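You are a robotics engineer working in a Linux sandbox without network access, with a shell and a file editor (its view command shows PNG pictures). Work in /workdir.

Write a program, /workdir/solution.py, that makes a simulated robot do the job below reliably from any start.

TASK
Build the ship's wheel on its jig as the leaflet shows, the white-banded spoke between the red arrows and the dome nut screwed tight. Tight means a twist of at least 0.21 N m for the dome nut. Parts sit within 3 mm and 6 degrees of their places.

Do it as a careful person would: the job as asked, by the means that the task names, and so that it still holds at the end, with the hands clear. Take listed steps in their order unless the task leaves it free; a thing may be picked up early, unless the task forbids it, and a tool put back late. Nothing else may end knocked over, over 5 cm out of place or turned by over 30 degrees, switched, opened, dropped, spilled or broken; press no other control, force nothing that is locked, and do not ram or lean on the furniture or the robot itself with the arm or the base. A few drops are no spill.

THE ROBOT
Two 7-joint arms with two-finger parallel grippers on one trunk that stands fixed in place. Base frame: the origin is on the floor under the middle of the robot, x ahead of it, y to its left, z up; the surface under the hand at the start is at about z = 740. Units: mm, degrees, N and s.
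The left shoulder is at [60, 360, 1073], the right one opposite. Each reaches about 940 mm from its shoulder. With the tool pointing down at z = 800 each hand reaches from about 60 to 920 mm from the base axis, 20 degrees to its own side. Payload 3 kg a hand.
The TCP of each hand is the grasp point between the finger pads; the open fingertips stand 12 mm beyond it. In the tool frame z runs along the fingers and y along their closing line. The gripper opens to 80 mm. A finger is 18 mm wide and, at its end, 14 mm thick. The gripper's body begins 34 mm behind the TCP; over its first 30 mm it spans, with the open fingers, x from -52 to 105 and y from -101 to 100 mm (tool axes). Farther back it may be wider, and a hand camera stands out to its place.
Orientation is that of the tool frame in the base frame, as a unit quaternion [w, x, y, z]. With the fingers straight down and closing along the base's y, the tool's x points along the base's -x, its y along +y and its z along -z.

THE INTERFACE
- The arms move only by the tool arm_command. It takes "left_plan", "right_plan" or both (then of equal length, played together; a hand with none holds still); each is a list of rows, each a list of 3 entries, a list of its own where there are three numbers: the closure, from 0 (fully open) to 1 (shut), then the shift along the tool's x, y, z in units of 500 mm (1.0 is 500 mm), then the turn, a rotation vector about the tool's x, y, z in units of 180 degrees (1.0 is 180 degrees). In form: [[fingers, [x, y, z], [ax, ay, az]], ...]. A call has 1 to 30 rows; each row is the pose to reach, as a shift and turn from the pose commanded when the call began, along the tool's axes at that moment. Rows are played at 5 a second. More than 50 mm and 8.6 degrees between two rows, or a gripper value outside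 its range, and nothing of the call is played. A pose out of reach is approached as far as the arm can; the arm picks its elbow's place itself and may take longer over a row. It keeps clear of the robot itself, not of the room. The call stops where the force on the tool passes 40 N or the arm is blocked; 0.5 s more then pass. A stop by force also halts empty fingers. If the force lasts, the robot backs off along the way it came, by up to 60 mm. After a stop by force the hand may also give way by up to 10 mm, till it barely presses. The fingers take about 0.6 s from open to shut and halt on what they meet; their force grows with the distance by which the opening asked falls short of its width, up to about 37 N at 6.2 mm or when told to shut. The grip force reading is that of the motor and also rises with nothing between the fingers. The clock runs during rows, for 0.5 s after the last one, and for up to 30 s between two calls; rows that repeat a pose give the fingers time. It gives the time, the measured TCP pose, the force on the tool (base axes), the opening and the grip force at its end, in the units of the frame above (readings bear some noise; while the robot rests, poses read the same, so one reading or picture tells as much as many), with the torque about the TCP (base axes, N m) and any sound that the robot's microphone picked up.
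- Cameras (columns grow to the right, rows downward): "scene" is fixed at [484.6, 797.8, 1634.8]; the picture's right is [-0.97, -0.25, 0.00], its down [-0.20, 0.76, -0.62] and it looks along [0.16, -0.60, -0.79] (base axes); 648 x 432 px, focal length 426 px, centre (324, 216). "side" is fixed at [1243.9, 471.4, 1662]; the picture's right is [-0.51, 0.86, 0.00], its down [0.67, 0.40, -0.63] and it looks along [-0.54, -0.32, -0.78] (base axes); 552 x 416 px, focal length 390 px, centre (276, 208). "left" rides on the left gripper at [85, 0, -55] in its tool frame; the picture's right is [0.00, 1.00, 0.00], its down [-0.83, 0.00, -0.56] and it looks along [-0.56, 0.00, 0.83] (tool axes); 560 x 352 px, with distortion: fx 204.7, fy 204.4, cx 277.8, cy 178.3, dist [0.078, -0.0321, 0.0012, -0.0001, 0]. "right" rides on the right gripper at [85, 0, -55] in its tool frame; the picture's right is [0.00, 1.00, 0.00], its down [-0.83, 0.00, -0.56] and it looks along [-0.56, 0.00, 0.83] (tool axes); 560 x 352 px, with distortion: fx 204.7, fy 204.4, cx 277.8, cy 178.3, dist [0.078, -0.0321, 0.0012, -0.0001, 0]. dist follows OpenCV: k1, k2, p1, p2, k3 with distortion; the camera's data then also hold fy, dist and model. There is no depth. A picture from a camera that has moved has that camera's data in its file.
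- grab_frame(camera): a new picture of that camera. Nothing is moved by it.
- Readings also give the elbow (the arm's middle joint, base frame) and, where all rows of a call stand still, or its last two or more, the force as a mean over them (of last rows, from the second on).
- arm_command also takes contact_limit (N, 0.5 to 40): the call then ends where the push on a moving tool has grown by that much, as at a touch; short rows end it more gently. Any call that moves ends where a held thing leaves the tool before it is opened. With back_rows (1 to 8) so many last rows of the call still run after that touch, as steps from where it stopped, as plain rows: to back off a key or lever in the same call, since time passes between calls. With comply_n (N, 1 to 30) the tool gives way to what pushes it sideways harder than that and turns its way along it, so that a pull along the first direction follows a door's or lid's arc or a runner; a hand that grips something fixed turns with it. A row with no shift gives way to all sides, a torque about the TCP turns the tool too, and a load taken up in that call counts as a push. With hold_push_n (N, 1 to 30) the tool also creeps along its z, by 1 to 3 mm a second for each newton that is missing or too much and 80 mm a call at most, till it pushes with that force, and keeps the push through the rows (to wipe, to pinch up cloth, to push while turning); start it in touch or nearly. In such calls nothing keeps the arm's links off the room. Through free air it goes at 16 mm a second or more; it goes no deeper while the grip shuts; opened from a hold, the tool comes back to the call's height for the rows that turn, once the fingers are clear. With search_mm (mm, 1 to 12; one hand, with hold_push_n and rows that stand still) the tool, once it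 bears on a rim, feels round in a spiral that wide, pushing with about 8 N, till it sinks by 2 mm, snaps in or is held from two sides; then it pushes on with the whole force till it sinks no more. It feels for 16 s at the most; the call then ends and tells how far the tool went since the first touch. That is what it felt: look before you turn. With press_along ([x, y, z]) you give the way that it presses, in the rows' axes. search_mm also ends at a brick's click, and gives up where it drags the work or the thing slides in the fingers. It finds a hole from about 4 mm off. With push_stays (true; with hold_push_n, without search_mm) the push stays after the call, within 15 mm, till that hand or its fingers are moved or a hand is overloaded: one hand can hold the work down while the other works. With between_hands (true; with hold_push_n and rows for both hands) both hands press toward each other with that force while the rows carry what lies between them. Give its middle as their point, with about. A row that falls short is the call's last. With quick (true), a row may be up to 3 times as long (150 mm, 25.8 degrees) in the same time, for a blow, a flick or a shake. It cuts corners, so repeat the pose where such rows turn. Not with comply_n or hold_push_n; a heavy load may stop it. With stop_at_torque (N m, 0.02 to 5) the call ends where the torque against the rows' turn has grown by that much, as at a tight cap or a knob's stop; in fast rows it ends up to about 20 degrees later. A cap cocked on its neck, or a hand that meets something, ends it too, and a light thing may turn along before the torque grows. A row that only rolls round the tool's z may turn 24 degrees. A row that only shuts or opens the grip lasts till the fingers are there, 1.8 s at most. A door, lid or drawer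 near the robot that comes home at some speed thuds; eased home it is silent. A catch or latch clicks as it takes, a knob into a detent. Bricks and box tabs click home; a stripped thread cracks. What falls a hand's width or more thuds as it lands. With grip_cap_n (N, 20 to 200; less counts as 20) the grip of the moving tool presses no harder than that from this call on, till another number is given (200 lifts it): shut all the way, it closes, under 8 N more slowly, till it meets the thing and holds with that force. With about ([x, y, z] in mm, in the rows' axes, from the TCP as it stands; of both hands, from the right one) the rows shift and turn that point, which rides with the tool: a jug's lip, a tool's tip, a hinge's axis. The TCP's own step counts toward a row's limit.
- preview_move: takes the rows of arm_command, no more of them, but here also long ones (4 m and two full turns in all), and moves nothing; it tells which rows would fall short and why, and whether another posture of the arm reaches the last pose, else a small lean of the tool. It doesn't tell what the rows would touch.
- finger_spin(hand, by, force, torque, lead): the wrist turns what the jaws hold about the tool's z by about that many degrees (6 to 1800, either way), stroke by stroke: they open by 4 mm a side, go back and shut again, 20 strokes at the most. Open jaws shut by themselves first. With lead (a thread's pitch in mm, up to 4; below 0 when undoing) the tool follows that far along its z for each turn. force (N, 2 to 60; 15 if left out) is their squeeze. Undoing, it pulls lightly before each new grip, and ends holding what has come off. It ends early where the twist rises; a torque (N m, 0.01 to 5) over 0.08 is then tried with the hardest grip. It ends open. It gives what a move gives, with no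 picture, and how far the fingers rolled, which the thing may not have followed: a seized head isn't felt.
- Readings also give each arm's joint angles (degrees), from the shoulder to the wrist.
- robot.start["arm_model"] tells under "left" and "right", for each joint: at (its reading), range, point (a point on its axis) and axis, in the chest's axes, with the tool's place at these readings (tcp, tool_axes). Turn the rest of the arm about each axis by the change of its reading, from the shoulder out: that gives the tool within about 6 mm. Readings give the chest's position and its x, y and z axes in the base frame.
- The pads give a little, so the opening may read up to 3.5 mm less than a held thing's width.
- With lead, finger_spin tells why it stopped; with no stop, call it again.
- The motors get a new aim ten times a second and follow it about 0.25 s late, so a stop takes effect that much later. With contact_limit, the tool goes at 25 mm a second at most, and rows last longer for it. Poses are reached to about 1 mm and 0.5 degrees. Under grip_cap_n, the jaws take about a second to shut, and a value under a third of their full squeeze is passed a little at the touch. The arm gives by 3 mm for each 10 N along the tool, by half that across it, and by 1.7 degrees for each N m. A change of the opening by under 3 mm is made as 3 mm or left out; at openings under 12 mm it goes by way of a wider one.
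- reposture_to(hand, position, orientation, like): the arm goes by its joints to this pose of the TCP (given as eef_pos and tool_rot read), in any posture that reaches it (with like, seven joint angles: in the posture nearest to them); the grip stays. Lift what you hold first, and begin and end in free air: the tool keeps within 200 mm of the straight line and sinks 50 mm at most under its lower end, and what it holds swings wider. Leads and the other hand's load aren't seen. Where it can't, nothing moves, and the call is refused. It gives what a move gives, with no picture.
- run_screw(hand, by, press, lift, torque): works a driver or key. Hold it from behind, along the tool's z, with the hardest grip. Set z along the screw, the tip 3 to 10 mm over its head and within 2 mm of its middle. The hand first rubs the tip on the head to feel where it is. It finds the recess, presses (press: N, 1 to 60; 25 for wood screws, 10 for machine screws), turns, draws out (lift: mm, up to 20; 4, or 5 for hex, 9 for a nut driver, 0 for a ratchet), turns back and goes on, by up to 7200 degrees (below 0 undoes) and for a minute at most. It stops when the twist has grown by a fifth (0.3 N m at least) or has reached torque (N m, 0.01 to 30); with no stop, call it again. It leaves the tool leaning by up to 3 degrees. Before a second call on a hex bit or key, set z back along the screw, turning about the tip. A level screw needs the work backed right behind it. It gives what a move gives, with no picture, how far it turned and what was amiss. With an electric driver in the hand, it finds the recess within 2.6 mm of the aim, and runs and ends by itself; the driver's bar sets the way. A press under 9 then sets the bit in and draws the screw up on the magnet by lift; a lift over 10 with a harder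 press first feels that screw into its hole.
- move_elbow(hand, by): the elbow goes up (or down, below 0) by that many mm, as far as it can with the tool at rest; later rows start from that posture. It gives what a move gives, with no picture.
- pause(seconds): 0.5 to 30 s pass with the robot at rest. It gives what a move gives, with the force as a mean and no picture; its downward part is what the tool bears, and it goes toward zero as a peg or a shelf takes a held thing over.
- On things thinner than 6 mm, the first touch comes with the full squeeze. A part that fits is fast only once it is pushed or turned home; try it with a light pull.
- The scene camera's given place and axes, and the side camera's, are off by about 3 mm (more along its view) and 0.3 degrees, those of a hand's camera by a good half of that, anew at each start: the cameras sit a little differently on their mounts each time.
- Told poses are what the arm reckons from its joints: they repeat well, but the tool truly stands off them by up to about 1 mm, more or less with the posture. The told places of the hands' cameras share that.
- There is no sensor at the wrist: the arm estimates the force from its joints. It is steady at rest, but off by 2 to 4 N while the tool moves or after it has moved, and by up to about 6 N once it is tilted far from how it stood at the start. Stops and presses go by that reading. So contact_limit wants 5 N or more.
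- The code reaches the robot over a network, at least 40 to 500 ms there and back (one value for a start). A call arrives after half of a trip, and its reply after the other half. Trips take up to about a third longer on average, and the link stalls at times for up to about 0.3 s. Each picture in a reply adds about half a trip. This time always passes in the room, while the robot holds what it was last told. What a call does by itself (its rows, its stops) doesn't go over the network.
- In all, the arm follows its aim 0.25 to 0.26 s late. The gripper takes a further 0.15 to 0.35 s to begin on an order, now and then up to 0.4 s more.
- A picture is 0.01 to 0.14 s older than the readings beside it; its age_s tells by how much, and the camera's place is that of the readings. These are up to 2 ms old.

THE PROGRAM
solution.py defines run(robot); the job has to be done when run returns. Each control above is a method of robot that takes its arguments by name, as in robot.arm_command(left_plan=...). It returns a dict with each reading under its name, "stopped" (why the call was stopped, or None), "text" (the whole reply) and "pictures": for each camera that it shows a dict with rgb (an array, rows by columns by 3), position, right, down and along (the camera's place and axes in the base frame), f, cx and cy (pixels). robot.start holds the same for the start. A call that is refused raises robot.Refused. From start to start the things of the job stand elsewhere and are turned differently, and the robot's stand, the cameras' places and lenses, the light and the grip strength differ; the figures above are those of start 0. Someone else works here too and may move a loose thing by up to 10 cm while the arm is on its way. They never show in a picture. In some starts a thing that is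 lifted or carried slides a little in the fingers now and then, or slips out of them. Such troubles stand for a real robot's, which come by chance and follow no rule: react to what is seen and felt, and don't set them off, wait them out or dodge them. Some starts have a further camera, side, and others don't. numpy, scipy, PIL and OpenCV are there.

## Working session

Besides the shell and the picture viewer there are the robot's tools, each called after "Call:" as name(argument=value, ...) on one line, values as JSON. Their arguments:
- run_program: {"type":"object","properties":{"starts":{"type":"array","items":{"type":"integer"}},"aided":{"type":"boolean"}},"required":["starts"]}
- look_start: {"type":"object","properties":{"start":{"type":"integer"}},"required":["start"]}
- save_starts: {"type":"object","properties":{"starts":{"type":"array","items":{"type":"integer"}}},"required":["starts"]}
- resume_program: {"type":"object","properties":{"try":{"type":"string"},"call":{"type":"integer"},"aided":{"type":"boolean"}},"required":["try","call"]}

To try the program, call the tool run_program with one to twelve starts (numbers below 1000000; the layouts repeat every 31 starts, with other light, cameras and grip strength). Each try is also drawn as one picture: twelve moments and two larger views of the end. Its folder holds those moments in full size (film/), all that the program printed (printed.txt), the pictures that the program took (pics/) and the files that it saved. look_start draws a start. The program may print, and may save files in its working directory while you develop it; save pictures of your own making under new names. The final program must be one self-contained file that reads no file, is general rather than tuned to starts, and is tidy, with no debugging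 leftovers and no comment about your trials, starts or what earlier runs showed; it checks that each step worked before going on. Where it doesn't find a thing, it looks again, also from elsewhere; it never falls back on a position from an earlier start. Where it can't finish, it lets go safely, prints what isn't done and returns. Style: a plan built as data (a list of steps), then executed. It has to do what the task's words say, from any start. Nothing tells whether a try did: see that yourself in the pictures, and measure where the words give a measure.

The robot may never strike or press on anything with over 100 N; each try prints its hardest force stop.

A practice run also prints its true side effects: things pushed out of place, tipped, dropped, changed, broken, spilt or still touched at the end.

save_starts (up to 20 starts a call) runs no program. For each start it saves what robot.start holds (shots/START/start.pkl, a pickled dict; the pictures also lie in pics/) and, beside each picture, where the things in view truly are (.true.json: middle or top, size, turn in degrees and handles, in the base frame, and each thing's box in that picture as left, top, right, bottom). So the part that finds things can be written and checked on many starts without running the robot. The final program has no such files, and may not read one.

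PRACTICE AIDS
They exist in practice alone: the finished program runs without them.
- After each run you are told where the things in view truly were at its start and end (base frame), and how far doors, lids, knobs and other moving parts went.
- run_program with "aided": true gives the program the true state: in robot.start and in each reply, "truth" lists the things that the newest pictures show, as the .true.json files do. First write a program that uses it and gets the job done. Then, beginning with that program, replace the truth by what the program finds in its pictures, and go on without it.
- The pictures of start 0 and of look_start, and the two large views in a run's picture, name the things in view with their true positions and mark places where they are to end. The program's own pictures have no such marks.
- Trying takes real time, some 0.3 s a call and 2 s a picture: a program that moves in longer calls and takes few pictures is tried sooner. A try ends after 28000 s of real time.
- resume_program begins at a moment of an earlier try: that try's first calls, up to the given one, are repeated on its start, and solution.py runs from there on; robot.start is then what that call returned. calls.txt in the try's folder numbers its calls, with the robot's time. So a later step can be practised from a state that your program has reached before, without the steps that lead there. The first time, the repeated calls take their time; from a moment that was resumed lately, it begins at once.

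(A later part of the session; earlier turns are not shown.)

View /tmp/m1.png

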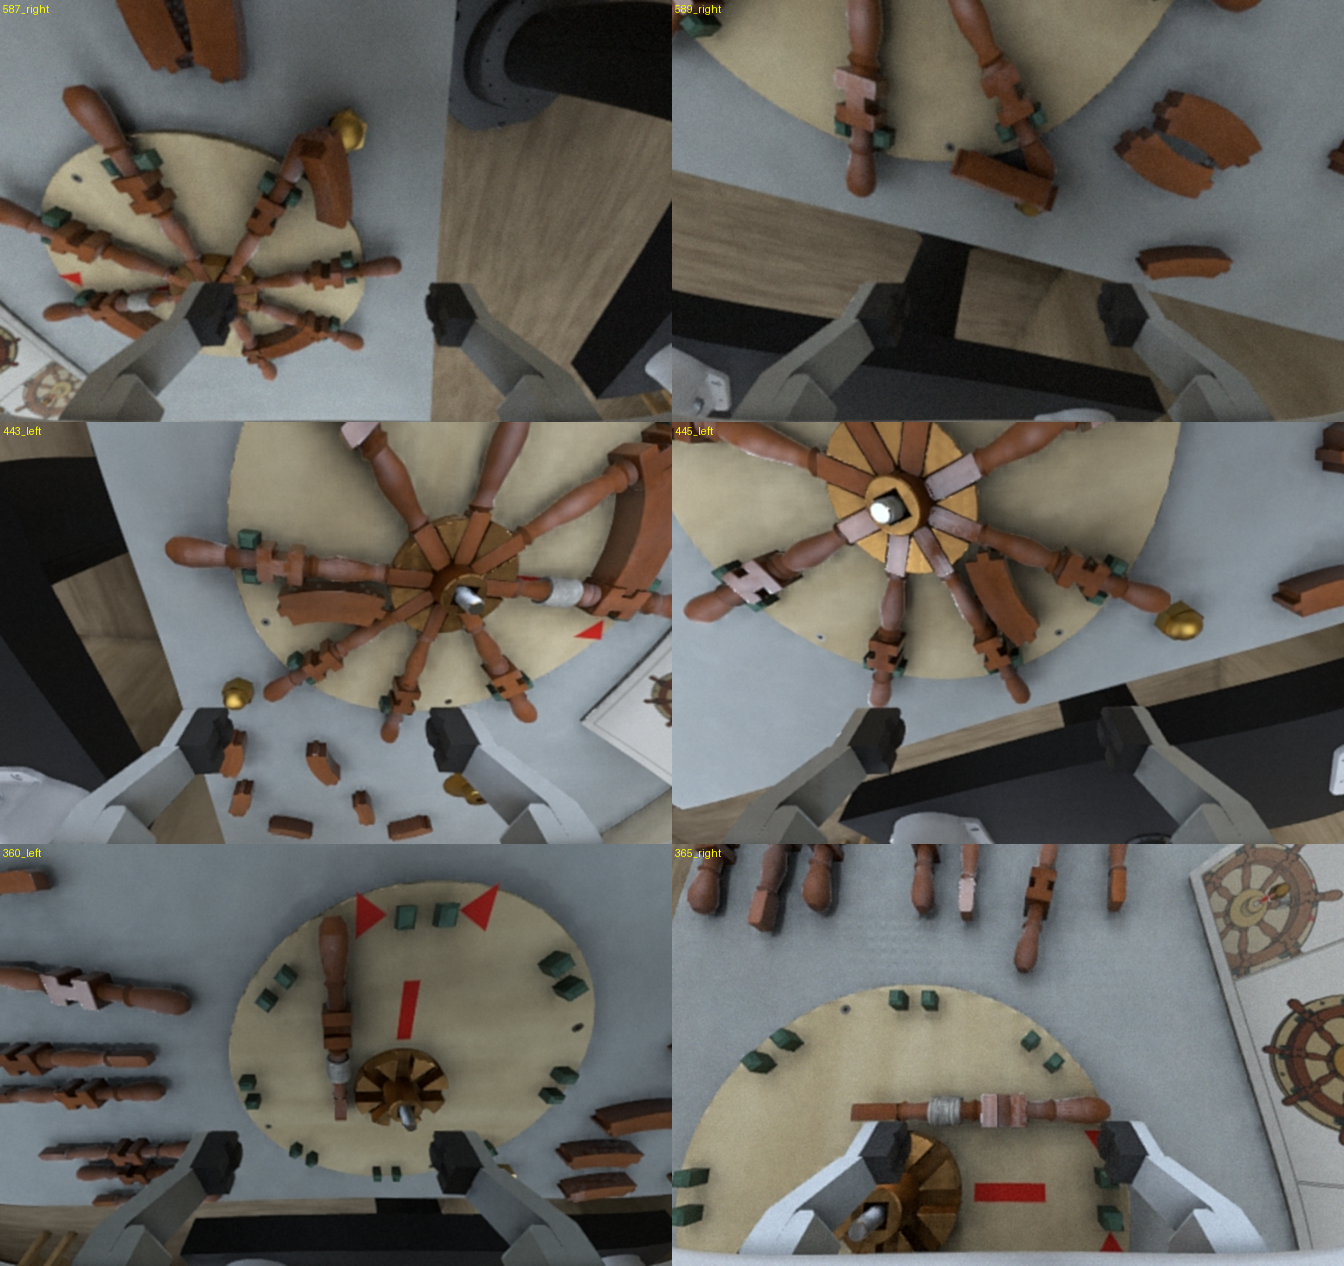

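```bash
cd /workdir && python3 final.py && wc -l solution.py src/*.py && cat src/i_job.py
```

```text
unused def run
1981 lines
  1981 solution.py
    87 src/a_head.py
    94 src/b_shape.py
   231 src/c_parts.py
   176 src/d_view.py
   339 src/e_find.py
   201 src/f_arm.py
   219 src/g_ways.py
   277 src/h_scene.py
   381 src/i_job.py
  3986 total
# ---------------------------------------------------------------------------------------------
# Carrying out the plan

ATTEMPTS = 20
LOOK_HEIGHT = 65.0
TOUCH = 6.0
TWIST = 0.3
SHOVE_HEIGHT = 34.0

# Ways in which a part may have slid in the fingers, in the tool's axes
SLIDES = [frame((0, 0, 7)), frame((7, 0, 0)), frame((-7, 0, 0)), frame(pitch=9), frame(pitch=-9)]


class Job(Scene):
    def __init__(self, robot):
        super().__init__(robot)
        self.passed = set()   # steps done that place no part
        self.shoves = 0       # by which a nut in the wheel was pushed away from the rim

    def undone(self):
        return [step for step in PLAN if step not in self.seated and step not in self.passed]

    def build(self):
        attempts = Counter()
        while self.undone():
            step = self.undone()[0]
            attempts[step] += 1
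            if attempts[step] > ATTEMPTS:
                return
            log("STEP", step)
            try:
                self.free_hands()
                if self.area is None:
                    self.survey()
                self.find_lost()
                self.accept_found()
                if step is self.undone()[0]:
                    self.attempt(step)
            except (Trouble, self.robot.Refused) as trouble:
                log("TROUBLE", trouble)
                print(f"{step}: {trouble}")

    def finish(self):
        for _ in range(4):
            try:
                self.free_hands()
                self.use(None)
                return
            except (Trouble, self.robot.Refused) as trouble:
                log("TROUBLE", trouble)
                print(f"clearing the hands: {trouble}")

    def attempt(self, step):
        {"seat": self.fit_part, "start": self.fit_part, "tighten": self.tighten, "check": self.check}[step.action](step)

    def check(self, step):
        self.recheck(self.views_round(self.jig.pose[:2, 3]))
        if not self.lost:
            self.passed.add(step)

    def fit_part(self, step):
        """Take a part to its seat, or do what has to come first: clear the seat, or lay the part better."""
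        part = self.choose(step)
        for later in reversed(PLAN):
            if later in self.seated and later.bars(step):
                return self.take_off(later)
        hindrance = self.in_the_way(step, part)
        way = self.take(hindrance) if hindrance else self.take(part, self.seat(step))
        if not way.final:
            return
        arm = way.arm
        self.insert(step, way)
        if step.action == "start":
            arm.spin(720, TWIST)
        self.let_go(arm)
        self.confirm(step, part, arm)
        self.accept(step, part)

    def tighten(self, step):
        """Run the nut down till it stands the twist twice in a row, and see that it is down."""
        nut = next(part for part in self.seated.values() if part.kind is NUT)
        way = direct_way(self.arms, nut, nut.pose, self.things(nut))
        if way.cost == math.inf:
            self.lose(nut)
            raise Trouble("there is no way to the dome nut")
        self.inspect(nut, way)
        self.reach(nut, way)
        firm = any(way.arm.spin(1800, TWIST) and way.arm.spin(90, TWIST) for _ in range(3))
        nut.pose = nearest_alike(NUT, self.seat(step), way.arm.pose @ inverse(way.grip.pose))
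        self.confirm(step, nut, way.arm)
        if not firm:
            raise Trouble("the dome nut does not get tight")
        self.passed.add(step)

    # Choosing

    def choose(self, step):
        """The loose part that suits this step best, with an eye on the steps to come."""
        parts = [part for part in self.loose if part.kind is step.kind]
        if not parts:
            self.survey_again()
            raise Trouble(f"no {step.kind.name} was in sight")
        strays = [part for part in parts if part.pose[2, 3] > TABLE_HEIGHT + part.kind.rest + 3
                  or apart(part.pose, self.jig.pose) < JIG_RADIUS + 20]
        parts = strays or parts
        steps = [other for other in self.undone() if other.kind is step.kind][:len(parts)]
        costs = [[direct_way(self.arms, part, self.seat(other), self.things(part) if other is step else []).cost
                  for part in parts] for other in steps]
        return parts[linear_sum_assignment(np.minimum(costs, 80))[1][0]]

    def in_the_way(self, step, part):
        """Another loose part that lies on the jig or where this one has to go, if there is one."""
        room = Relief([self.jig, Part(step.kind, self.seat(step))], 4)
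        return next((other for other in self.loose if other is not part
                     and room.under(carry(other.pose, core_points(other.shape))).max() > TABLE_HEIGHT), None)

    def beside(self, part):
        """Another loose part that leaves the fingers no room at this one and can be moved, if there is one."""
        fingers = carry(part.pose @ seating_grips(part.kind)[0].pose, open_gripper(part.kind.width))
        return next((other for other in self.loose if other is not part and clearance(fingers, [other]) < 3
                     and self.way_for(other, None, self.arms).arm), None)

    def way_for(self, part, seat, arms):
        """Straight to the seat if that can be done, else by way of a better place on the table.
        With no seat, just to a free place."""
        things, way, placers = self.things(part), Way(math.inf), [None]
        if seat is not None:
            way = direct_way(arms, part, seat, things)
            placers = [arm for arm in self.arms if way.cost > 70 and any(
                effort(arm, goal @ grip.pose) < math.inf
                for goal, grip in product(alike(part.kind, seat), seating_grips(part.kind)))]
        ways = [way_aside(take, part, self, placer, seat)
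                for placer in placers for arm in arms for take in ways_to_take(arm, part, things)]
        way = min([way] + ways, key=lambda other: other.cost + 40 * (not other.final))
        log(" way", None) if way.arm is None else log(" way", way.arm.name, round(way.cost), "final" if way.final else ("relay", way.goal[:2, 3].round(), round(tilt_of(way.goal)), to_twist(way.grip.pose).round(), way.grip.width), part.pose[:2, 3], "lean", round(lean_of(part.pose @ way.grip.pose)), way.arm.posture(part.pose @ way.grip.pose).round()[[3, 5, 6]], way.arm.posture(way.goal @ way.grip.pose).round()[[3, 5, 6]])
        return way

    # Taking and laying down

    def take(self, part, seat=None):
        """Pick the part up; unless it can then go straight to the seat, lay it down at a better place."""
        way = self.way_for(part, seat, self.arms)
        if way.arm:
            self.inspect(part, way)
            way = self.way_for(part, seat, [way.arm])
        if way.arm:
            self.pick(part, way)
            if not way.final:
                self.lay_down(way.arm, way.goal)
        elif part.kind is NUT and apart(part.pose, self.jig.pose) < RIM_RADIUS:
            self.dig_out(part)
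        elif seat is not None and (neighbour := self.beside(part)):
            self.take(neighbour)
        else:
            self.lose(part)
            raise Trouble(f"there is no way to take the {part.kind.name}")
        return way

    def take_off(self, step):
        if step.kind is NUT:
            raise Trouble("the dome nut is already on")
        self.loose.append(self.seated.pop(step))
        self.take(self.loose[-1])

    def dig_out(self, nut):
        """One move toward freeing a nut that lies between two spokes, where the fingers have no room:
        push it away from the rim, take the segment out, push it out through the gap."""
        middle = nut.pose @ frame(nut.shape.middle)
        step = min((step for step in PLAN if step.kind is SEGMENT), key=lambda step: apart(self.seat(step), middle))
        outward, segment = self.jig.pose @ frame(yaw=step.angle), self.seated.get(step)
        if segment is None:
            self.shove(nut, carry(outward, (RIM_RADIUS + 8, 0, 0)))
        elif self.shoves < 4 and crowding(segment.pose, seating_grips(SEGMENT)[0], [nut]) > 6:
            self.shoves += 1
            self.shove(nut, carry(outward, (62, 0, 0)))
        else:
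            self.shoves = 0
            self.take_off(step)

    def shove(self, part, target):
        """Push a part that lies on the jig to the target, with the fingertips just over the wheel."""
        middle = carry(part.pose, part.shape.middle)[:2]
        ahead, height = unit(target[:2] - middle), self.jig.pose[2, 3] + SHOVE_HEIGHT
        strokes = [(arm, [frame((*place, height), heading(ahead) + turn) @ DOWN
                          for place in (middle - 28 * ahead, target[:2] - 20 * ahead)])
                   for arm in self.arms for turn in (0, 180)]
        arm, (first, last) = min(strokes, key=lambda stroke: sum(effort(stroke[0], tool) for tool in stroke[1]))
        self.lose(part)
        self.use(arm)
        arm.travel(arm.within_reach(lifted(first, LOOK_HEIGHT)))
        self.sight(arm, [part])
        arm.open_to(8)
        arm.go(lifted(first, 30))
        if not arm.follow([first], stride=3, contact_limit=TOUCH):
            arm.follow([last], stride=3, contact_limit=TOUCH)
        log(" shove", part.pose[:3, 3], target, bool(arm.state["stopped"]), to_twist(inverse(last) @ arm.pose), arm.read("force"))
        part.pose = shifted(part.pose, (arm.pose - first)[:3, 3] * (1, 1, 0))
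        self.back_off(arm)

    def inspect(self, part, way):
        """Measure the part from just above."""
        arm = way.arm
        self.use(arm)
        arm.travel(arm.within_reach(lifted(part.pose @ way.grip.pose, LOOK_HEIGHT)))
        view = arm.look()
        pose, score = measure([view], part.kind, part.pose, (3, 3, 0.7, 0, 0, 4), self.things(part))
        log(" inspect", to_twist(inverse(part.pose) @ pose), round(score, 2))
        if score < 0.5:
            self.lose(part)
            raise Trouble(f"the {part.kind.name} is no longer where it was")
        part.pose = square_up([view], part.kind, pose)

    def reach(self, part, way):
        """Bring the open fingers down round the part."""
        arm, tool = way.arm, part.pose @ way.grip.pose
        above = arm.within_reach(lifted(tool, LOOK_HEIGHT))
        if np.linalg.norm(to_twist(inverse(arm.pose) @ tool)[3:]) > 25:
            arm.travel(above)
        arm.open_to(way.grip.width + SPARE_OPENING)
        arm.go(above, lifted(tool, 32))
        stopped = arm.follow([tool], stride=5, contact_limit=10)
        log(" down", stopped, to_twist(inverse(tool) @ arm.pose), arm.read("force"), arm.read("finger_gap"))
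        if stopped:
            self.miss(part, way)

    def pick(self, part, way):
        arm = way.arm
        self.reach(part, way)
        if abs(arm.open_to(0) - way.grip.width) > 4.5:
            self.miss(part, way)
        log(" gap", arm.read("finger_gap"), arm.read("grip_force"))
        self.loose.remove(part)
        arm.part, arm.held = part, inverse(way.grip.pose)
        if part.kind is SEGMENT and apart(part.pose, self.jig.pose) < JIG_RADIUS:
            self.ease_out(arm)

    def ease_out(self, arm):
        """Lift a segment slowly and in small circles, so that the spokes which it touches stay behind."""
        arm.go(*[shifted(arm.pose, (0.7 * math.cos(rise), 0.7 * math.sin(rise), rise)) for rise in range(1, 25)])

    def miss(self, part, way):
        way.arm.failures.append(part.pose @ way.grip.pose)
        self.lose(part)
        raise Trouble(f"the fingers did not get hold of the {part.kind.name}")

    def bring(self, arm, goal):
        path = carrying_path(arm, goal, self)
        log(" path", len(path), [round(pose[2, 3]) for pose in path[::3]])
        arm.go(*path)
        log(" brought", np.round(arm.read("joint angles")), arm.read("finger_gap"))

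    def lower(self, arm, pose, stride=1.3):
        """Lower the held part to the pose. Returns how far above it the part was stopped."""
        arm.follow([pose @ inverse(arm.held)], stride=stride, contact_limit=TOUCH)
        log("  lower", "STOP" if arm.state["stopped"] else "", to_twist(inverse(pose) @ arm.pose @ arm.held), arm.read("force"))
        return (arm.pose @ arm.held - pose)[2, 3]

    def let_go(self, arm):
        """Count the held part as lying where it is now."""
        part, arm.part = arm.part, None
        part.pose = arm.pose @ arm.held
        self.loose.append(part)
        return part

    def back_off(self, arm):
        """Open the fingers just enough, take them up, and then open them wide."""
        if arm.closure == 1 and arm.read("finger_gap") > 6:
            arm.open_to(arm.read("finger_gap") + SPARE_OPENING)
        arm.go(arm.within_reach(lifted(arm.pose, 30)), arm.within_reach(lifted(arm.pose, LOOK_HEIGHT)))
        arm.open_to(FULL_OPENING)

    def lay_down(self, arm, goal):
        self.bring(arm, goal)
        self.lower(arm, shifted(goal, (0, 0, -0.5)), stride=3)
        part = self.let_go(arm)
        self.lose(part)
        if part.kind is SEGMENT and 45 < tilt_of(goal) < TOPPLING + 5:
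            arm.open_to(arm.read("finger_gap") + SPARE_OPENING)
            arm.follow([shifted(arm.pose, -35 * unit(goal[:3, 2] * (1, 1, 0)))], stride=4, contact_limit=TOUCH)
        self.back_off(arm)

    def free_hands(self):
        """After an attempt that went wrong: lay down what is still held, and get clear."""
        for arm in self.arms:
            if arm.part and arm.open_to(0) < 6:
                log("DROPPED", arm.part.kind.name, to_twist(arm.pose @ arm.held), "jig", to_twist(inverse(self.jig.pose) @ arm.pose @ arm.held)[:3])
                self.lose(self.let_go(arm))
            if arm.part:
                part, grip = arm.part, Grip(inverse(arm.held), arm.read("finger_gap"))
                part.pose = arm.pose @ arm.held
                laid = laid_down(part, grip)[1]
                way = Way(math.inf) if laid is None else way_aside(Way(0, arm, grip, laid), part, self)
                self.lay_down(arm, way.goal if way.arm else shifted(part.pose, (0, 0, TABLE_HEIGHT - part.pose[2, 3])))
            if arm.closure > 0:
                self.back_off(arm)

    # Seating

    def measure_held(self, arm, near):
        """Measure how the part sits in the fingers, and the seated parts just before the camera."""
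        part, kind = arm.part, arm.part.kind
        part.pose = arm.pose @ arm.held
        view = self.sight(arm, [part])
        tries = []
        for slide in [np.eye(4)] + SLIDES:
            tries.append(measure([view], kind, arm.pose @ slide @ arm.held, (2, 2, 2, 3, 3, 3), self.things()))
            if tries[0][1] > 0.78:
                break
        part.pose, score = best_of(tries)
        log("  held", to_twist(inverse(arm.pose @ arm.held) @ part.pose), round(score, 2), [round(t[1], 2) for t in tries[:-1]], "slid" if np.linalg.norm(to_twist(inverse(arm.pose @ arm.held) @ part.pose)) > 3.5 else "")
        if score < 0.5:
            raise Trouble(f"the {kind.name} cannot be made out in the fingers")
        arm.held = inverse(arm.pose) @ part.pose
        for other in near:
            if apart(other.pose, view.pose) < 70:
                self.refresh(view, other, [part])

    def enter(self, step, arm, high, low):
        """Line the held part up over its seat at the height `high` and lower it to `low`."""
        for x, y, turn in step.kind.nudges:
            self.measure_held(arm, self.neighbours(step))
            goal = nearest_alike(step.kind, self.seat(step), arm.part.pose) @ frame((x, y, 0), turn)
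            arm.go(*(shifted(goal, (0, 0, up)) @ inverse(arm.held) for up in ((arm.part.pose - goal)[2, 3], high)))
            short = self.lower(arm, shifted(goal, (0, 0, low)))
            if short > 2.5 and step.kind.stuff == "brass":
                arm.feel()
                short = (arm.pose @ arm.held - goal)[2, 3] - low
                log("  FELT", round(short, 1))
            if short < 2.5:
                return
            log("  BLOCKED")
            arm.go(shifted(arm.pose, (0, 0, (goal - arm.pose @ arm.held)[2, 3] + high + 2)))
        raise Trouble(f"the {step.kind.name} does not go in")

    def insert(self, step, way):
        self.bring(way.arm, way.goal)
        for high, low in step.kind.stages:
            self.enter(step, way.arm, high, low)

    def confirm(self, step, part, arm):
        """Back off and look at the part from above; it has to be seen in its place."""
        self.back_off(arm)
        near = self.neighbours(step)
        middle = np.mean([thing.pose[:2, 3] for thing in (part, *near)], axis=0)
        arm.go(arm.within_reach(shifted(arm.pose, (*middle - part.pose[:2, 3], 0))))
        view = self.sight(arm)
        pose, score = measure([view], part.kind, part.pose, (1.5, 1.5, 2, 2, 2, 2), self.things(part))
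        part.pose = square_up([view], part.kind, pose)
        log(" confirm", self.misfit(step, part.pose), round(score, 2))
        if score < 0.5 or not self.in_place(step, part.pose):
            self.lose(part)
            raise Trouble(f"the {part.kind.name} is not seen in its place")
        part.pose = self.levelled_in(step, part.pose)
        for other in [part] + near if part.kind.period else []:
            self.refresh(view, other)
        log(" nominal", self.misfit(step, part.pose)[[0, 1, 5]])

    def levelled_in(self, step, pose):
        """A measured pose, made level and as high as its seat; the nut's height is as measured."""
        return frame((*pose[:2, 3], (pose if step.kind is NUT else self.nominal_seat(step))[2, 3]), yaw_of(pose))

    def accept(self, step, part):
        part.pose = self.levelled_in(step, part.pose)
        self.loose.remove(part)
        self.seated[step] = part
        self.passed -= set(PLAN[PLAN.index(step):])

    def accept_found(self):
        """A part that was found lying in its place needs no more work."""
        for step, part in product(self.undone(), list(self.loose)):
            if step.action != "tighten" and part.kind is step.kind and self.in_place(step, part.pose):
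                self.accept(step, part)


def run(robot):
    job = Job(robot)
    job.build()
    job.finish()
    for step in job.undone():
        print(f"not done: {step}")
    log("END", [str(step) for step in job.undone()])
```

```bash
cd /workdir && cat src/a_head.py src/c_parts.py src/g_ways.py
```

```text
"""Build the ship's wheel on its jig in the order of the leaflet.

Every part is found and measured with the hand cameras by fitting a model of its edges to the
pictures. It is measured again in the fingers, lowered into its seat under a force limit, and
checked in a new picture before the next step begins.
"""
import math
from collections import Counter
from dataclasses import dataclass
from functools import lru_cache
from itertools import product

import cv2
import numpy as np
from scipy.ndimage import maximum_filter1d
from scipy.optimize import linear_sum_assignment
from scipy.spatial.transform import Rotation


# ---------------------------------------------------------------------------------------------
# Poses (4 x 4 matrices; mm and degrees)

def frame(place=(0, 0, 0), yaw=0.0, pitch=0.0, roll=0.0):
    pose = np.eye(4)
    pose[:3, :3] = Rotation.from_euler("ZYX", [yaw, pitch, roll], degrees=True).as_matrix()
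    pose[:3, 3] = place
    return pose


def inverse(pose):
    back = np.eye(4)
    back[:3, :3] = pose[:3, :3].T
    back[:3, 3] = -pose[:3, :3].T @ pose[:3, 3]
    return back


def carry(pose, points):
    return np.asarray(points, float) @ pose[:3, :3].T + pose[:3, 3]


def from_twist(twist):
    """A pose from three shifts and a rotation vector."""
    pose = np.eye(4)
    pose[:3, :3] = cv2.Rodrigues(np.radians(np.asarray(twist[3:], float)))[0]
    pose[:3, 3] = twist[:3]
    return pose


def to_twist(pose):
    return np.r_[pose[:3, 3], Rotation.from_matrix(pose[:3, :3]).as_rotvec(degrees=True)]


def shifted(pose, by):
    """The pose, shifted along the base's axes."""
    return frame(by) @ pose


def heading(way):
    return math.degrees(math.atan2(way[1], way[0]))


def yaw_of(pose):
    return heading(pose[:2, 0])


def tilt_of(pose):
    return math.degrees(math.acos(np.clip(pose[2, 2], -1, 1)))


def wrap(angle, period=360.0):
    return (angle + period / 2) % period - period / 2


def unit(vectors):
    vectors = np.asarray(vectors, float)
    return vectors / np.maximum(np.linalg.norm(vectors, axis=-1, keepdims=True), 1e-9)


def apart(a, b):
    """The level distance between two poses."""
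    return float(np.linalg.norm(a[:2, 3] - b[:2, 3]))


def levelled(pose, share=1.0):
    """The pose with that share of its tilt taken away."""
    axis = unit(np.cross(pose[:3, 2], (0, 0, 1)))
    return frame(pose[:3, 3]) @ from_twist((0, 0, 0, *axis * tilt_of(pose) * share)) @ shifted(pose, -pose[:3, 3])
# ---------------------------------------------------------------------------------------------
# The parts of the kit and the robot's fingers

TABLE_HEIGHT = 740.0
JIG_THICKNESS = 12.0
JIG_RADIUS = 157.4
STUD_HEIGHT = 52.0
THREAD_PITCH = 1.5
RIM_RADIUS = 119.6
WHEEL_RADIUS = 195.0
LEAFLET_LEAN = math.tan(math.radians(30))
PIXEL_MIDDLE = 0.5


def jig_shape():
    pegs = []
    for y in (12.0, -12.0):
        peg = np.r_[prism(rectangle(135, 146.7, y - 5, y + 5), 0, 12.2),
                    prism(rectangle(137.3, 144.4, y - 2.7, y + 2.7), 0, 15)[1:]]
        pegs += ring_of(peg, 8)
    marks = [prism(outline, 0, 0.05) for outline in (
        rectangle(50.3, 100, -5.8, 5.8),
        [(142.3, 22.5), (155, 42), (129.6, 42)], [(142.3, -22.5), (129.6, -42), (155, -42)])]
    post = [prism(rectangle(-6.5, 6.5, -6.5, 6.5), 0, 17.7), lathe([(17.7, 4.7), (STUD_HEIGHT, 4.7)], 16)]
    disc = lathe([(-JIG_THICKNESS, JIG_RADIUS), (0, JIG_RADIUS)], 96)
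    return Shape(pegs + marks + post + [disc], pegs + post + [disc[:, ::4]])


def hub_shape():
    spread = math.radians(13.1)
    wedge = [(17.9, 0)] + [(41.8 * math.cos(a), 41.8 * math.sin(a)) for a in np.linspace(-spread, spread, 4)]
    wedges = ring_of(prism(wedge, 4, 15.8), 8, 22.5)
    disc, boss = lathe([(0, 42.2), (4, 42.2)], 48), lathe([(4, 13.65), (35.2, 13.65)], 24)
    return Shape(wedges + [disc, boss, hub_bore()], wedges + [disc[:, ::2], boss])


def hub_bore():
    return prism(rectangle(-6.9, 6.9, -6.9, 6.9), 35.2, 35.25)


def spoke_block():
    half = [(-14.9, -10.8), (-4.7, -10.8), (-4.7, -5.2), (4.7, -5.2), (4.7, -10.8), (14.9, -10.8)]
    return prism(half + [(-x, -y) for x, y in half], -10.7, 10.7)


def spoke_shape(banded):
    """x runs from the tenon to the handle; the origin is the middle of the notched block."""
    boxes = [prism(rectangle(*box), -10.7, 10.7)
             for box in ((-14.9, -4.7, -10.8, 10.8), (-4.7, 4.7, -5.2, 5.2), (4.7, 14.9, -10.8, 10.8))]
    tenon = prism([(-103.9, -4), (-99.9, -5.8), (-73.6, -5.8), (-73.6, 5.8), (-99.9, 5.8), (-103.9, 4)], -5.8, 5.2)
    shaft = [(-73.6, 5.8), (-70.3, 7), (-67.1, 5.4), (-60.8, 5.45), (-46.7, 7.5), (-38.6, 8),
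             (-24.7, 5.8), (-21, 8), (-18.1, 6), (-14.9, 6.2)]
    if banded:
        shaft[4:6] = (-52, 6.7), (-51.9, 9.8), (-30.6, 9.8), (-30.5, 6.7)
    handle = [(14.9, 6), (30.1, 6), (33.1, 8.5), (35.6, 6.4), (49.3, 8.4), (59.9, 9.8), (69, 8.3),
              (73.2, 4.6), (75, 0.8)]
    turned = [along_x(lathe(profile, 24)) for profile in (shaft, handle)]
    return Shape([spoke_block(), tenon] + turned, boxes + [tenon] + [s for t in turned for s in sections(t[:, ::3])])


def segment_shape():
    """x points away from the wheel's middle."""
    half, gap = math.radians(22.5), 11.7
    radial, across = np.array([math.cos(half), math.sin(half)]), np.array([math.sin(half), -math.cos(half)])

    def arc(radius):
        end = half - math.asin(gap / radius)
        return [(radius * math.cos(a) - RIM_RADIUS, radius * math.sin(a)) for a in np.linspace(-end, end, 9)]

    outer, inner = arc(RIM_RADIUS + 12.85), arc(RIM_RADIUS - 12.85)
    tenon = [tuple(radial * (RIM_RADIUS + r) + across * off - (RIM_RADIUS, 0))
             for r, off in ((3.7, gap), (3.7, 6.6), (-3.7, 6.6), (-3.7, gap))]
    mirrored = [(x, -y) for x, y in tenon[::-1]]
    pieces = [[inner[k], outer[k], outer[k + 2], inner[k + 2]] for k in range(0, 8, 2)] + [tenon, mirrored]
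    return Shape([prism(outer + tenon + inner[::-1] + mirrored, -9.7, 9.7)], [prism(p, -9.7, 9.7) for p in pieces])


def cap_shape():
    body = lathe([(0, 43.2), (1.7, 43.2), (5, 18.4), (22.3, 18.3)], 48)
    return Shape([body, lathe([(22.3, 5.4), (22.35, 5.4)], 16)], sections(body[:, ::2]))


def nut_shape():
    hexagon = ring_of(lathe([(0, 16), (13.6, 16)], 6), 1, 30)[0]
    dome = lathe([(13.6, 12.5)] + [(14.5 + 12.2 * math.sin(a), 12.5 * math.cos(a))
                                   for a in np.radians([0, 17, 34, 51, 68, 85])], 24)
    return Shape([hexagon, dome], [hexagon, dome[:, ::2]])


def leaflet_shape():
    """The board and the stand behind it; the origin is the middle of its foot, x points back."""
    outlines = [[(x, 0), (x + 19, 0), (x + 19, (x + 19) / LEAFLET_LEAN), (x, x / LEAFLET_LEAN + 1)]
                for x in range(0, 152, 19)]
    slices = [carry(frame(roll=90), prism(outline, -212, 212)) for outline in outlines]
    return Shape(slices, slices, spacing=100)


def leaflet_marks():
    """Points on the leaflet's lower pictures and on the blank paper between them."""
    pictures = [(y + 15 * dy, up + 15 * dup) for dy, dup in product((-1, 0, 1), repeat=2)
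                for y, up in ((150, 40), (25, 52), (-125, 50), (150, 130), (50, 130), (-50, 130), (-150, 125))]
    paper = [(y, up) for up in (22, 40, 58, 76) for y in (206, 92, 82, -35, -50, -70, -86, -165, -180, -200)]
    paper += [(y, up) for up in (115, 135, 155) for y in (205, 194, 106, 94, 6, -6, -94, -206)]
    return [carry(frame(pitch=30), [(0, y, up) for y, up in points]) for points in (pictures, paper)]


def finger_shape(opening):
    """Both fingers and the front of the gripper's body, in the tool's axes."""
    y = opening / 2
    pad = prism(rectangle(-9, 9, y, y + 14), -12, 12)
    shank = np.array([[(u, v, z) for u, v in rectangle(-w, w, y + near, y + far)]
                      for z, w, near, far in ((-45, 11, 3, 28), (-10, 9, 3, 15))], float)
    bodies = ring_of(pad, 2) + ring_of(shank, 2) + [prism(rectangle(-30, 22, -100, 100), -90, -45)]
    return Shape(bodies, bodies, spacing=20)


def gripper_points(opening):
    """Points on the fingers, the gripper's body, its camera and the wrist, in the tool's axes."""
    fingers = [(x, side * (opening / 2 + share * thickness), z)
               for side in (-1, 1) for x in (-9, -3, 3, 9) for share in (0, 0.5, 1)
               for z, thickness in ((12, 14), (6, 14), (0, 14), (-7, 15), (-15, 17), (-24, 21))]
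    body = [(x, y, z) for x, z in ((-30, -50), (-20, -34), (0, -34), (20, -34), (30, -50))
            for y in np.linspace(-101, 101, 25)]
    fittings = [(x, y, z) for x, z in ((-54, -44), (-42, -44), (75, -58), (84, -51), (92, -46), (101, -58), (110, -70))
                for y in (-18, -9, 0, 9, 18)]
    wrist = lathe([(z, 60) for z in (-120, -180, -240)], 8).reshape(-1, 3)
    return np.r_[fingers, body, fittings, wrist]


@dataclass(frozen=True, eq=False)
class Hold:
    """A place at which a part can be taken, however it lies."""
    pose: np.ndarray   # the fingers close along its y
    width: float
    depths: tuple      # by which the fingertips may pass it
    cost: float = 0.0
    pitches: tuple = tuple(range(0, 360, 15))


@dataclass(frozen=True, eq=False)
class Kind:
    name: str
    shape: Shape
    stuff: str      # "wood" or "brass"
    rest: float     # height of its origin over what it lies on
    period: float   # it fits the same after this turn about its z; 0 if it fits at any turn
    width: float    # between the fingers, when it is taken to its seat
    ledge: float    # height, from its origin, of what then lies under the fingertips
    aims: list      # poses at which the fingers then take it, closing along y
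    stages: list    # heights over its seat: it is lined up at the first of a pair and lowered to the second
    nudges: tuple   # (x, y, turn) by which the aim is varied where it does not go in at once
    holds: list
    lies: list      # (pitch, roll) with which it may come to lie after a fall
    twins: list     # changes of its pose that its colour alone does not tell


def turns(first, step, last=360):
    return [frame(yaw=turn) for turn in range(first, last, step)]


def on_rim(angle):
    return frame(yaw=angle) @ frame((RIM_RADIUS, 0, 0))


def along_rim(angle):
    return inverse(on_rim(0)) @ on_rim(angle)


def spoke_kind(name, banded):
    holds = [Hold(frame(roll=roll), 21.5, (8, 4, 0, -3)) for roll in (0, 90)]
    holds += [Hold(frame((-88, 0, 0), roll=roll), 11.3, (7, 3), 16) for roll in (0, 90)]
    holds += [Hold(frame((x, 0, 0), roll=roll), width, (8, 5.5, 3), cost) for roll in range(0, 180, 10)
              for x, width, cost in ((-41, 19.6 if banded else 15.8, 5), (59, 19.6, 12))]
    holds += [Hold(frame(yaw=90), 29.8, (-9,), 10, tuple(a for a in range(0, 360, 5) if 30 <= a % 90 <= 60))]
    twins = [end @ frame(roll=roll) for end in (np.eye(4), frame((-29, 0, 0), 180)) for roll in range(0, 180, 30)]
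    nudges = tuple((-0.3, -0.37 * turn, turn) for turn in (0, 0, 0.6, -0.6, 1.2, -1.2))
    return Kind(name, spoke_shape(banded), "wood", 11, 360, 21.6, -11, turns(0, 180), [(15, -0.5)], nudges,
                holds, [(0, 0)], twins)


def segment_kind():
    aims = [along_rim(angle) @ turn for angle in (0, 6, -6) for turn in turns(90, 180)]
    holds = [Hold(along_rim(angle) @ frame(yaw=90, roll=roll), 25.7 + abs(roll) / 5, (7, 3, -1),
                  abs(angle) / 2 + abs(roll)) for angle in (0, 6, -6, 12, -12) for roll in (0, 8, -8, 15, -15)]
    holds += [Hold(along_rim(angle) @ frame(roll=90), 19.4, (8, 3, -2), abs(angle) / 2) for angle in (0, 10, -10)]
    twins = [end @ frame(pitch=pitch) for end in (np.eye(4), frame((-3, 0, 0), 180)) for pitch in (0, 25, -25)]
    wider = ((0, 1.4, 0), (0, -1.4, 0), (0, 0, 1.2), (0, 0, -1.2))
    return Kind("segment", segment_shape(), "wood", 10, 360, 25.7, -10, aims, [(25, -0.5)],
                NUDGES[:6] + wider, holds, [(0, 0), (90, 0), (-90, 0)], twins)


def round_holds(height, width, depths):
    return [Hold(frame((0, 0, height)) @ turn, width, depths) for turn in turns(0, 30, 180)]


def nut_kind():
    holds = [Hold(frame((0, 0, 7), turn), 27.7, (8, 4, 1)) for turn in (30, 90, 150)]
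    holds += [Hold(frame((0, 0, 7), turn), 32, (8, 5.5, 3), 8) for turn in (0, 60, 120)]
    holds += [Hold(frame((0, 0, 17), turn), 24.4, (2.8, 1.5), 20, (180,)) for turn in range(0, 180, 15)]
    holds += [Hold(frame((0, 0, 13.3), roll=90), 26.7, (8, 4, 1), 12)]
    return Kind("dome nut", nut_shape(), "brass", 0, 0, 27.7, 0, turns(30, 60), [(17, 8.5)], NUDGES[:6],
                holds, [(0, 0), (45, 0), (90, 0), (125, 0)], turns(0, 20, 60))


NUDGES = ((0, 0, 0), (0, 0, 0), (-0.7, 0, 0), (0.7, 0, 0), (0, 0.7, 0), (0, -0.7, 0),
          (-0.8, 0.8, 0), (0.8, -0.8, 0), (-0.8, -0.8, 0), (0.8, 0.8, 0))

JIG = jig_shape()
LEAFLET = leaflet_shape()
SPOKE, KING = SPOKES = spoke_kind("spoke", False), spoke_kind("white-banded spoke", True)
SEGMENT = segment_kind()
HUB = Kind("hub", hub_shape(), "brass", 0, 90, 27.3, 15.8, turns(0, 30), [(56, 24), (21, -0.5)], NUDGES,
           round_holds(27, 27.3, (7, 3, -1)), [(0, 0), (30, 0)], turns(0, 15, 45))
CAP = Kind("cap", cap_shape(), "brass", 0, 0, 36.8, 5, turns(0, 30), [(40, -0.5)], NUDGES,
           round_holds(14, 36.8, (6, 2, -2)), [(0, 0), (30, 0)], [np.eye(4)])
NUT = nut_kind()

# Fine details that tell a pose from a look-alike, with the turn between the two: the hub's slots
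# repeat every 45 degrees but its square bore only every 90, and a spoke is notched on two sides only
DETAILS = {HUB: (Shape([hub_bore()], [hub_bore()], spacing=0.8), frame(yaw=45)),
           **dict.fromkeys(SPOKES, (Shape([spoke_block()], SPOKE.shape.solids, spacing=0.8), frame(roll=90)))}


@dataclass(eq=False)
class Part:
    kind: Kind
    pose: np.ndarray

    @property
    def shape(self):
        return self.kind.shape
# ---------------------------------------------------------------------------------------------
# Choosing grips and ways

SPARE_OPENING = 7.0
TOPPLING = 60   # a segment on its side is set down at this tilt and then pushed over
PITCHES = (0, 8, 14, 20, 26, 31, 36, 41, -8, -14, -20)


@dataclass(frozen=True, eq=False)
class Grip:
    pose: np.ndarray   # of the tool, in the part's axes
    width: float
    cost: float = 0.0


@dataclass
class Way:
    """An arm takes a part with a grip and puts it at `goal`: its seat, or a place on the table."""
    cost: float
    arm: Arm = None
    grip: Grip = None
    goal: np.ndarray = None
    final: bool = False


@lru_cache(maxsize=None)
def open_gripper(width):
    return gripper_points(width + SPARE_OPENING)


@lru_cache(maxsize=None)
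def seating_grips(kind):
    """Grips with the fingertips just clear of what lies under them, the handiest first."""
    tips = open_gripper(kind.width)[open_gripper(kind.width)[:, 2] > 0]
    grips = []
    for aim, pitch in product(kind.aims, (0,) if kind is NUT else PITCHES):
        lean = DOWN @ frame(pitch=pitch)
        pose = aim @ shifted(lean, (*-4 * lean[:2, 2], kind.ledge + 3 - carry(lean, tips)[:, 2].min()))
        blind = kind in SPOKES and pose[0, 0] > 0   # the camera sees the tenon only from its own side
        grips.append(Grip(pose, kind.width, max(0.5 * pitch, -pitch) + 0.4 * apart(aim, DOWN) + 6 * blind))
    return sorted(grips, key=lambda grip: grip.cost)


@lru_cache(maxsize=None)
def moving_grips(kind):
    """Grips from all sides, for only moving a part."""
    return [Grip(hold.pose @ frame(pitch=pitch) @ frame((0, 0, depth - 12), turn), hold.width,
                 hold.cost + max(hold.depths) - depth)
            for hold in kind.holds for pitch, turn, depth in product(hold.pitches, (0, 180), hold.depths)]


def clearance(points, things):
    return min([thing.shape.distance(carry(inverse(thing.pose), points)) for thing in things] + [20.0])


def lean_of(tool):
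    return 180 - tilt_of(tool)


def lifted(tool, by):
    """The tool's pose, moved up as straight as may be with something between its fingers."""
    closing = tool[:3, 1]
    return shifted(tool, by * unit((0, 0, 1) - closing[2] * closing))


def effort(arm, tool, lift=45.0):
    """How awkward it is to come down to the tool's pose; infinite where the arm cannot."""
    from_other_hand = np.linalg.norm(tool[:2, 3] - arm.home[:2, 3] * (1, -1))
    elbow, wrist, roll = arm.posture(tool)[[3, 5, 6]]
    if from_other_hand < 250 or abs(roll + 45) > 176 or arm.strain(tool) or arm.strain(shifted(tool, (0, 0, lift))):
        return math.inf
    overhang = arm.overhang(tool)
    if overhang > 10:
        return math.inf
    failures = sum(apart(tool, pose) < 30 and np.trace(tool[:3, :3].T @ pose[:3, :3]) > 2.85 for pose in arm.failures)
    return (0.6 * max(64 - elbow, elbow - 156, 0) + 0.3 * max(16 - wrist, 0) + 0.2 * max(340 - from_other_hand, 0)
            + 0.01 * abs(roll + 45) + 0.6 * max(abs(roll + 45) - 150, 0) + 0.5 * max(overhang + 15, 0) + 30 * failures)


def crowding(pose, grip, things):
    """How near the open gripper comes to the things when a part is at the pose; infinite where
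    it would land on one."""
    points = carry(pose @ grip.pose, open_gripper(grip.width))
    gap = points[:, 2].min() - TABLE_HEIGHT + 1
    gap = min(gap, clearance(points, things)) if gap > 1 else -1
    return 6 * max(3 - gap, 0) if gap > -0.5 else math.inf


def alike(kind, pose):
    """The poses in which a part sits just as it does in this one."""
    return [pose @ turn for turn in turns(0, int(kind.period) or 30)]


def direct_way(arms, part, seat, things):
    """The easiest way to take a part straight to its seat."""
    kind, best, goals = part.kind, Way(math.inf), alike(part.kind, seat)
    for grip, arm in product(seating_grips(kind), arms):
        if grip.cost >= best.cost or tilt_of(part.pose) > 25:
            break
        tool = part.pose @ grip.pose
        cost = grip.cost + effort(arm, tool)
        if cost >= best.cost:
            continue
        roll = arm.posture(tool)[6]
        costs = [effort(arm, goal @ grip.pose, kind.stages[0][0] + 10)
                 + 0.02 * abs(arm.posture(goal @ grip.pose)[6] - roll) for goal in goals]
        cost, goal = cost + min(costs), goals[int(np.argmin(costs))]
        if cost < best.cost:
            cost += crowding(part.pose, grip, things) + crowding(goal, grip, things)
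        if cost < best.cost:
            best = Way(cost, arm, grip, goal, final=True)
    return best


def laid_down(part, grip):
    """How a part is let go over the table's origin with this grip: low, and level enough to fall
    flat, or else on its side or tilted as it is. Returns the cost and that pose."""
    corners = np.concatenate(corners_of(part.shape, np.eye(4)))
    choices = [(math.inf, None)]
    for tilt in (*range(0, 37, 6), TOPPLING if part.kind is SEGMENT else 36, 84, 180):
        pose = levelled(shifted(part.pose, -part.pose[:3, 3]), 1 - min(tilt / (tilt_of(part.pose) + 1e-6), 1))
        bottom = carry(pose, corners)[:, 2].min()
        fall = max(bottom + 1.5 - carry(pose @ grip.pose, open_gripper(grip.width))[:, 2].min(), 0)
        if fall < 7 and lean_of(pose @ grip.pose) < 55:
            choices.append((0.02 * tilt ** 2 + 2 * fall + 0.2 * lean_of(pose @ grip.pose),
                            shifted(pose, (0, 0, TABLE_HEIGHT + fall - bottom))))
    return min(choices, key=lambda choice: choice[0])


def ways_to_take(arm, part, things):
    """The best few ways for an arm to take a part and lay it flat; the place is still open."""
    tools = [(grip, part.pose @ grip.pose) for grip in moving_grips(part.kind)]
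    ways = [Way(grip.cost + 0.3 * lean_of(tool) + effort(arm, tool), arm, grip)
            for grip, tool in tools if lean_of(tool) < 55]
    best = []
    for way in sorted(ways, key=lambda way: way.cost):
        if way.cost == math.inf or len(best) == 3 and way.cost > best[-1].cost:
            break
        way.cost += crowding(part.pose, way.grip, [part, *things])
        if way.cost < math.inf:
            cost, way.goal = laid_down(part, way.grip)
            way.cost += cost
        if way.cost < math.inf:
            best = sorted(best + [way], key=lambda other: other.cost)[:3]
    return best


def way_aside(take, part, scene, placer=None, seat=None):
    """The easiest way on from a take to a free place on the table, if need be one from which the
    arm `placer` can take the part to its seat."""
    things = scene.things(part)
    best, tried, relief = Way(math.inf), 0, Relief(things, 16)
    spots = np.array([spot for spot in product(range(200, 1000, 20), range(-700, 700, 20))
                      if scene.depth_in_area(spot) > 15], float)
    spans = np.array([np.linalg.norm(spots - arm.shoulder[:2], axis=1) for arm in (take.arm, placer or take.arm)])
    ways = np.linalg.norm(spots - part.pose[:2, 3], axis=1)
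    detours = 0.05 * np.maximum(np.abs(spans - 560) - 150, 0).sum(0) + 0.005 * ways
    on_side = tilt_of(take.goal) > 45   # then it needs room to be turned flat, its top away from the shoulder
    if on_side:
        cramped = Relief(things, 90).under(spots) > TABLE_HEIGHT
        detours += 0.1 * np.abs(spans[0] - 560) + 15 * (ways < 100) + 15 * cramped
    for index, turn in product(np.argsort(detours), turns(0, 30)):
        if take.cost + detours[index] > best.cost or tried > (30 if best.arm else 150):
            break
        pose = shifted(turn @ take.goal, (*spots[index], 0))
        points = carry(pose, core_points(part.shape))
        if relief.under(points).max() > TABLE_HEIGHT or scene.from_middle(points).min() < WHEEL_RADIUS + 15:
            continue
        cost = take.cost + detours[index] + effort(take.arm, pose @ take.grip.pose) + 0.02 * abs(wrap(yaw_of(turn)))
        cost += 0.1 * on_side * abs(wrap(heading(pose[:2, 2]) - take.arm.bearing(pose[:3, 3])))
        if cost < best.cost:
            tried += 1
            cost += crowding(pose, take.grip, things)
        if cost < best.cost and placer:
            flat = frame((*pose[:2, 3], TABLE_HEIGHT + part.kind.rest), yaw_of(levelled(pose)))
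            cost += direct_way([placer], Part(part.kind, flat), seat, things).cost
        if cost < best.cost:
            best = Way(cost, take.arm, take.grip, pose)
    return best


def carrying_path(arm, goal, scene):
    """Tool poses that take the held part over the goal: low, and as little over other things as may be."""
    start, to_tool = arm.pose @ arm.held, inverse(arm.held)
    first, last = arm.pose, goal @ to_tool
    wrist = arm.read("joint angles")[6]
    wrist += wrap(arm.posture(first)[6] - wrist)
    swing = arm.bearing(goal[:3, 3]) - arm.bearing(start[:3, 3])
    roll = arm.side * (arm.posture(last)[6] - wrist)
    roll += wrap(yaw_of(last) - yaw_of(first) - swing - roll)
    tip = to_twist(inverse(start) @ frame(yaw=-roll - swing) @ goal) * (0, 0, 0, 1, 1, 1)
    way = (goal - start)[:3, 3] * (1, 1, 0)
    part_points = carry(arm.held, arm.part.shape.points[::5])
    points, of_part = np.r_[part_points, open_gripper(arm.part.kind.width)[::2]], slice(len(part_points))
    relief, best = Relief(scene.things(), 6), (math.inf, None)
    for bow in (0, 45, -45, 90, -90, 140, -140):
        length = math.hypot(np.linalg.norm(way), 2.2 * bow)
        count = math.ceil(max(length / 24, abs(roll + swing) / 6, np.linalg.norm(tip) / 4, 1))
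        tools, heights, cost = [], [], 0.0
        for share in np.linspace(0, 1, count + 1):
            place = start[:3, 3] + share * way + bow * math.sin(math.pi * share) * np.cross(unit(way), (0, 0, 1))
            yaw = share * roll + arm.bearing(place) - arm.bearing(start[:3, 3])
            pose = frame(place, yaw) @ shifted(start, -start[:3, 3]) @ from_twist(share * tip)
            tools.append(arm.within_reach(shifted(pose @ to_tool, (0, 0, TRAVEL_HEIGHT - 70 - place[2]))))
            places = carry(tools[-1], points)
            places[of_part, 2] = places[of_part, 2].min()   # its lowest point has to clear all that is under it
            floors = relief.under(places)
            heights.append(tools[-1][2, 3] + (np.maximum(floors + 12, TABLE_HEIGHT + 31) - places[:, 2]).max())
            cost += 1 + 5 * (floors[of_part] > TABLE_HEIGHT + JIG_THICKNESS + 1).mean()
            cost += 0.3 * max(25 - scene.depth_in_area(place), 0) + 2 * max(arm.overhang(tools[-1]), 0)
        heights = maximum_filter1d(heights, 3)
        heights = np.minimum(np.maximum.accumulate(heights), np.maximum.accumulate(heights[::-1])[::-1])
        cost += (heights - TABLE_HEIGHT - 45).sum() / 15
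        if cost < best[0]:
            best = cost, [arm.within_reach(shifted(tool, (0, 0, height - tool[2, 3])))
                          for tool, height in zip(tools, heights)]
    path = best[1]
    up = arm.within_reach(shifted(first, (0, 0, max(path[0][2, 3] - first[2, 3], 0))))
    return [up] + path[1:]
```

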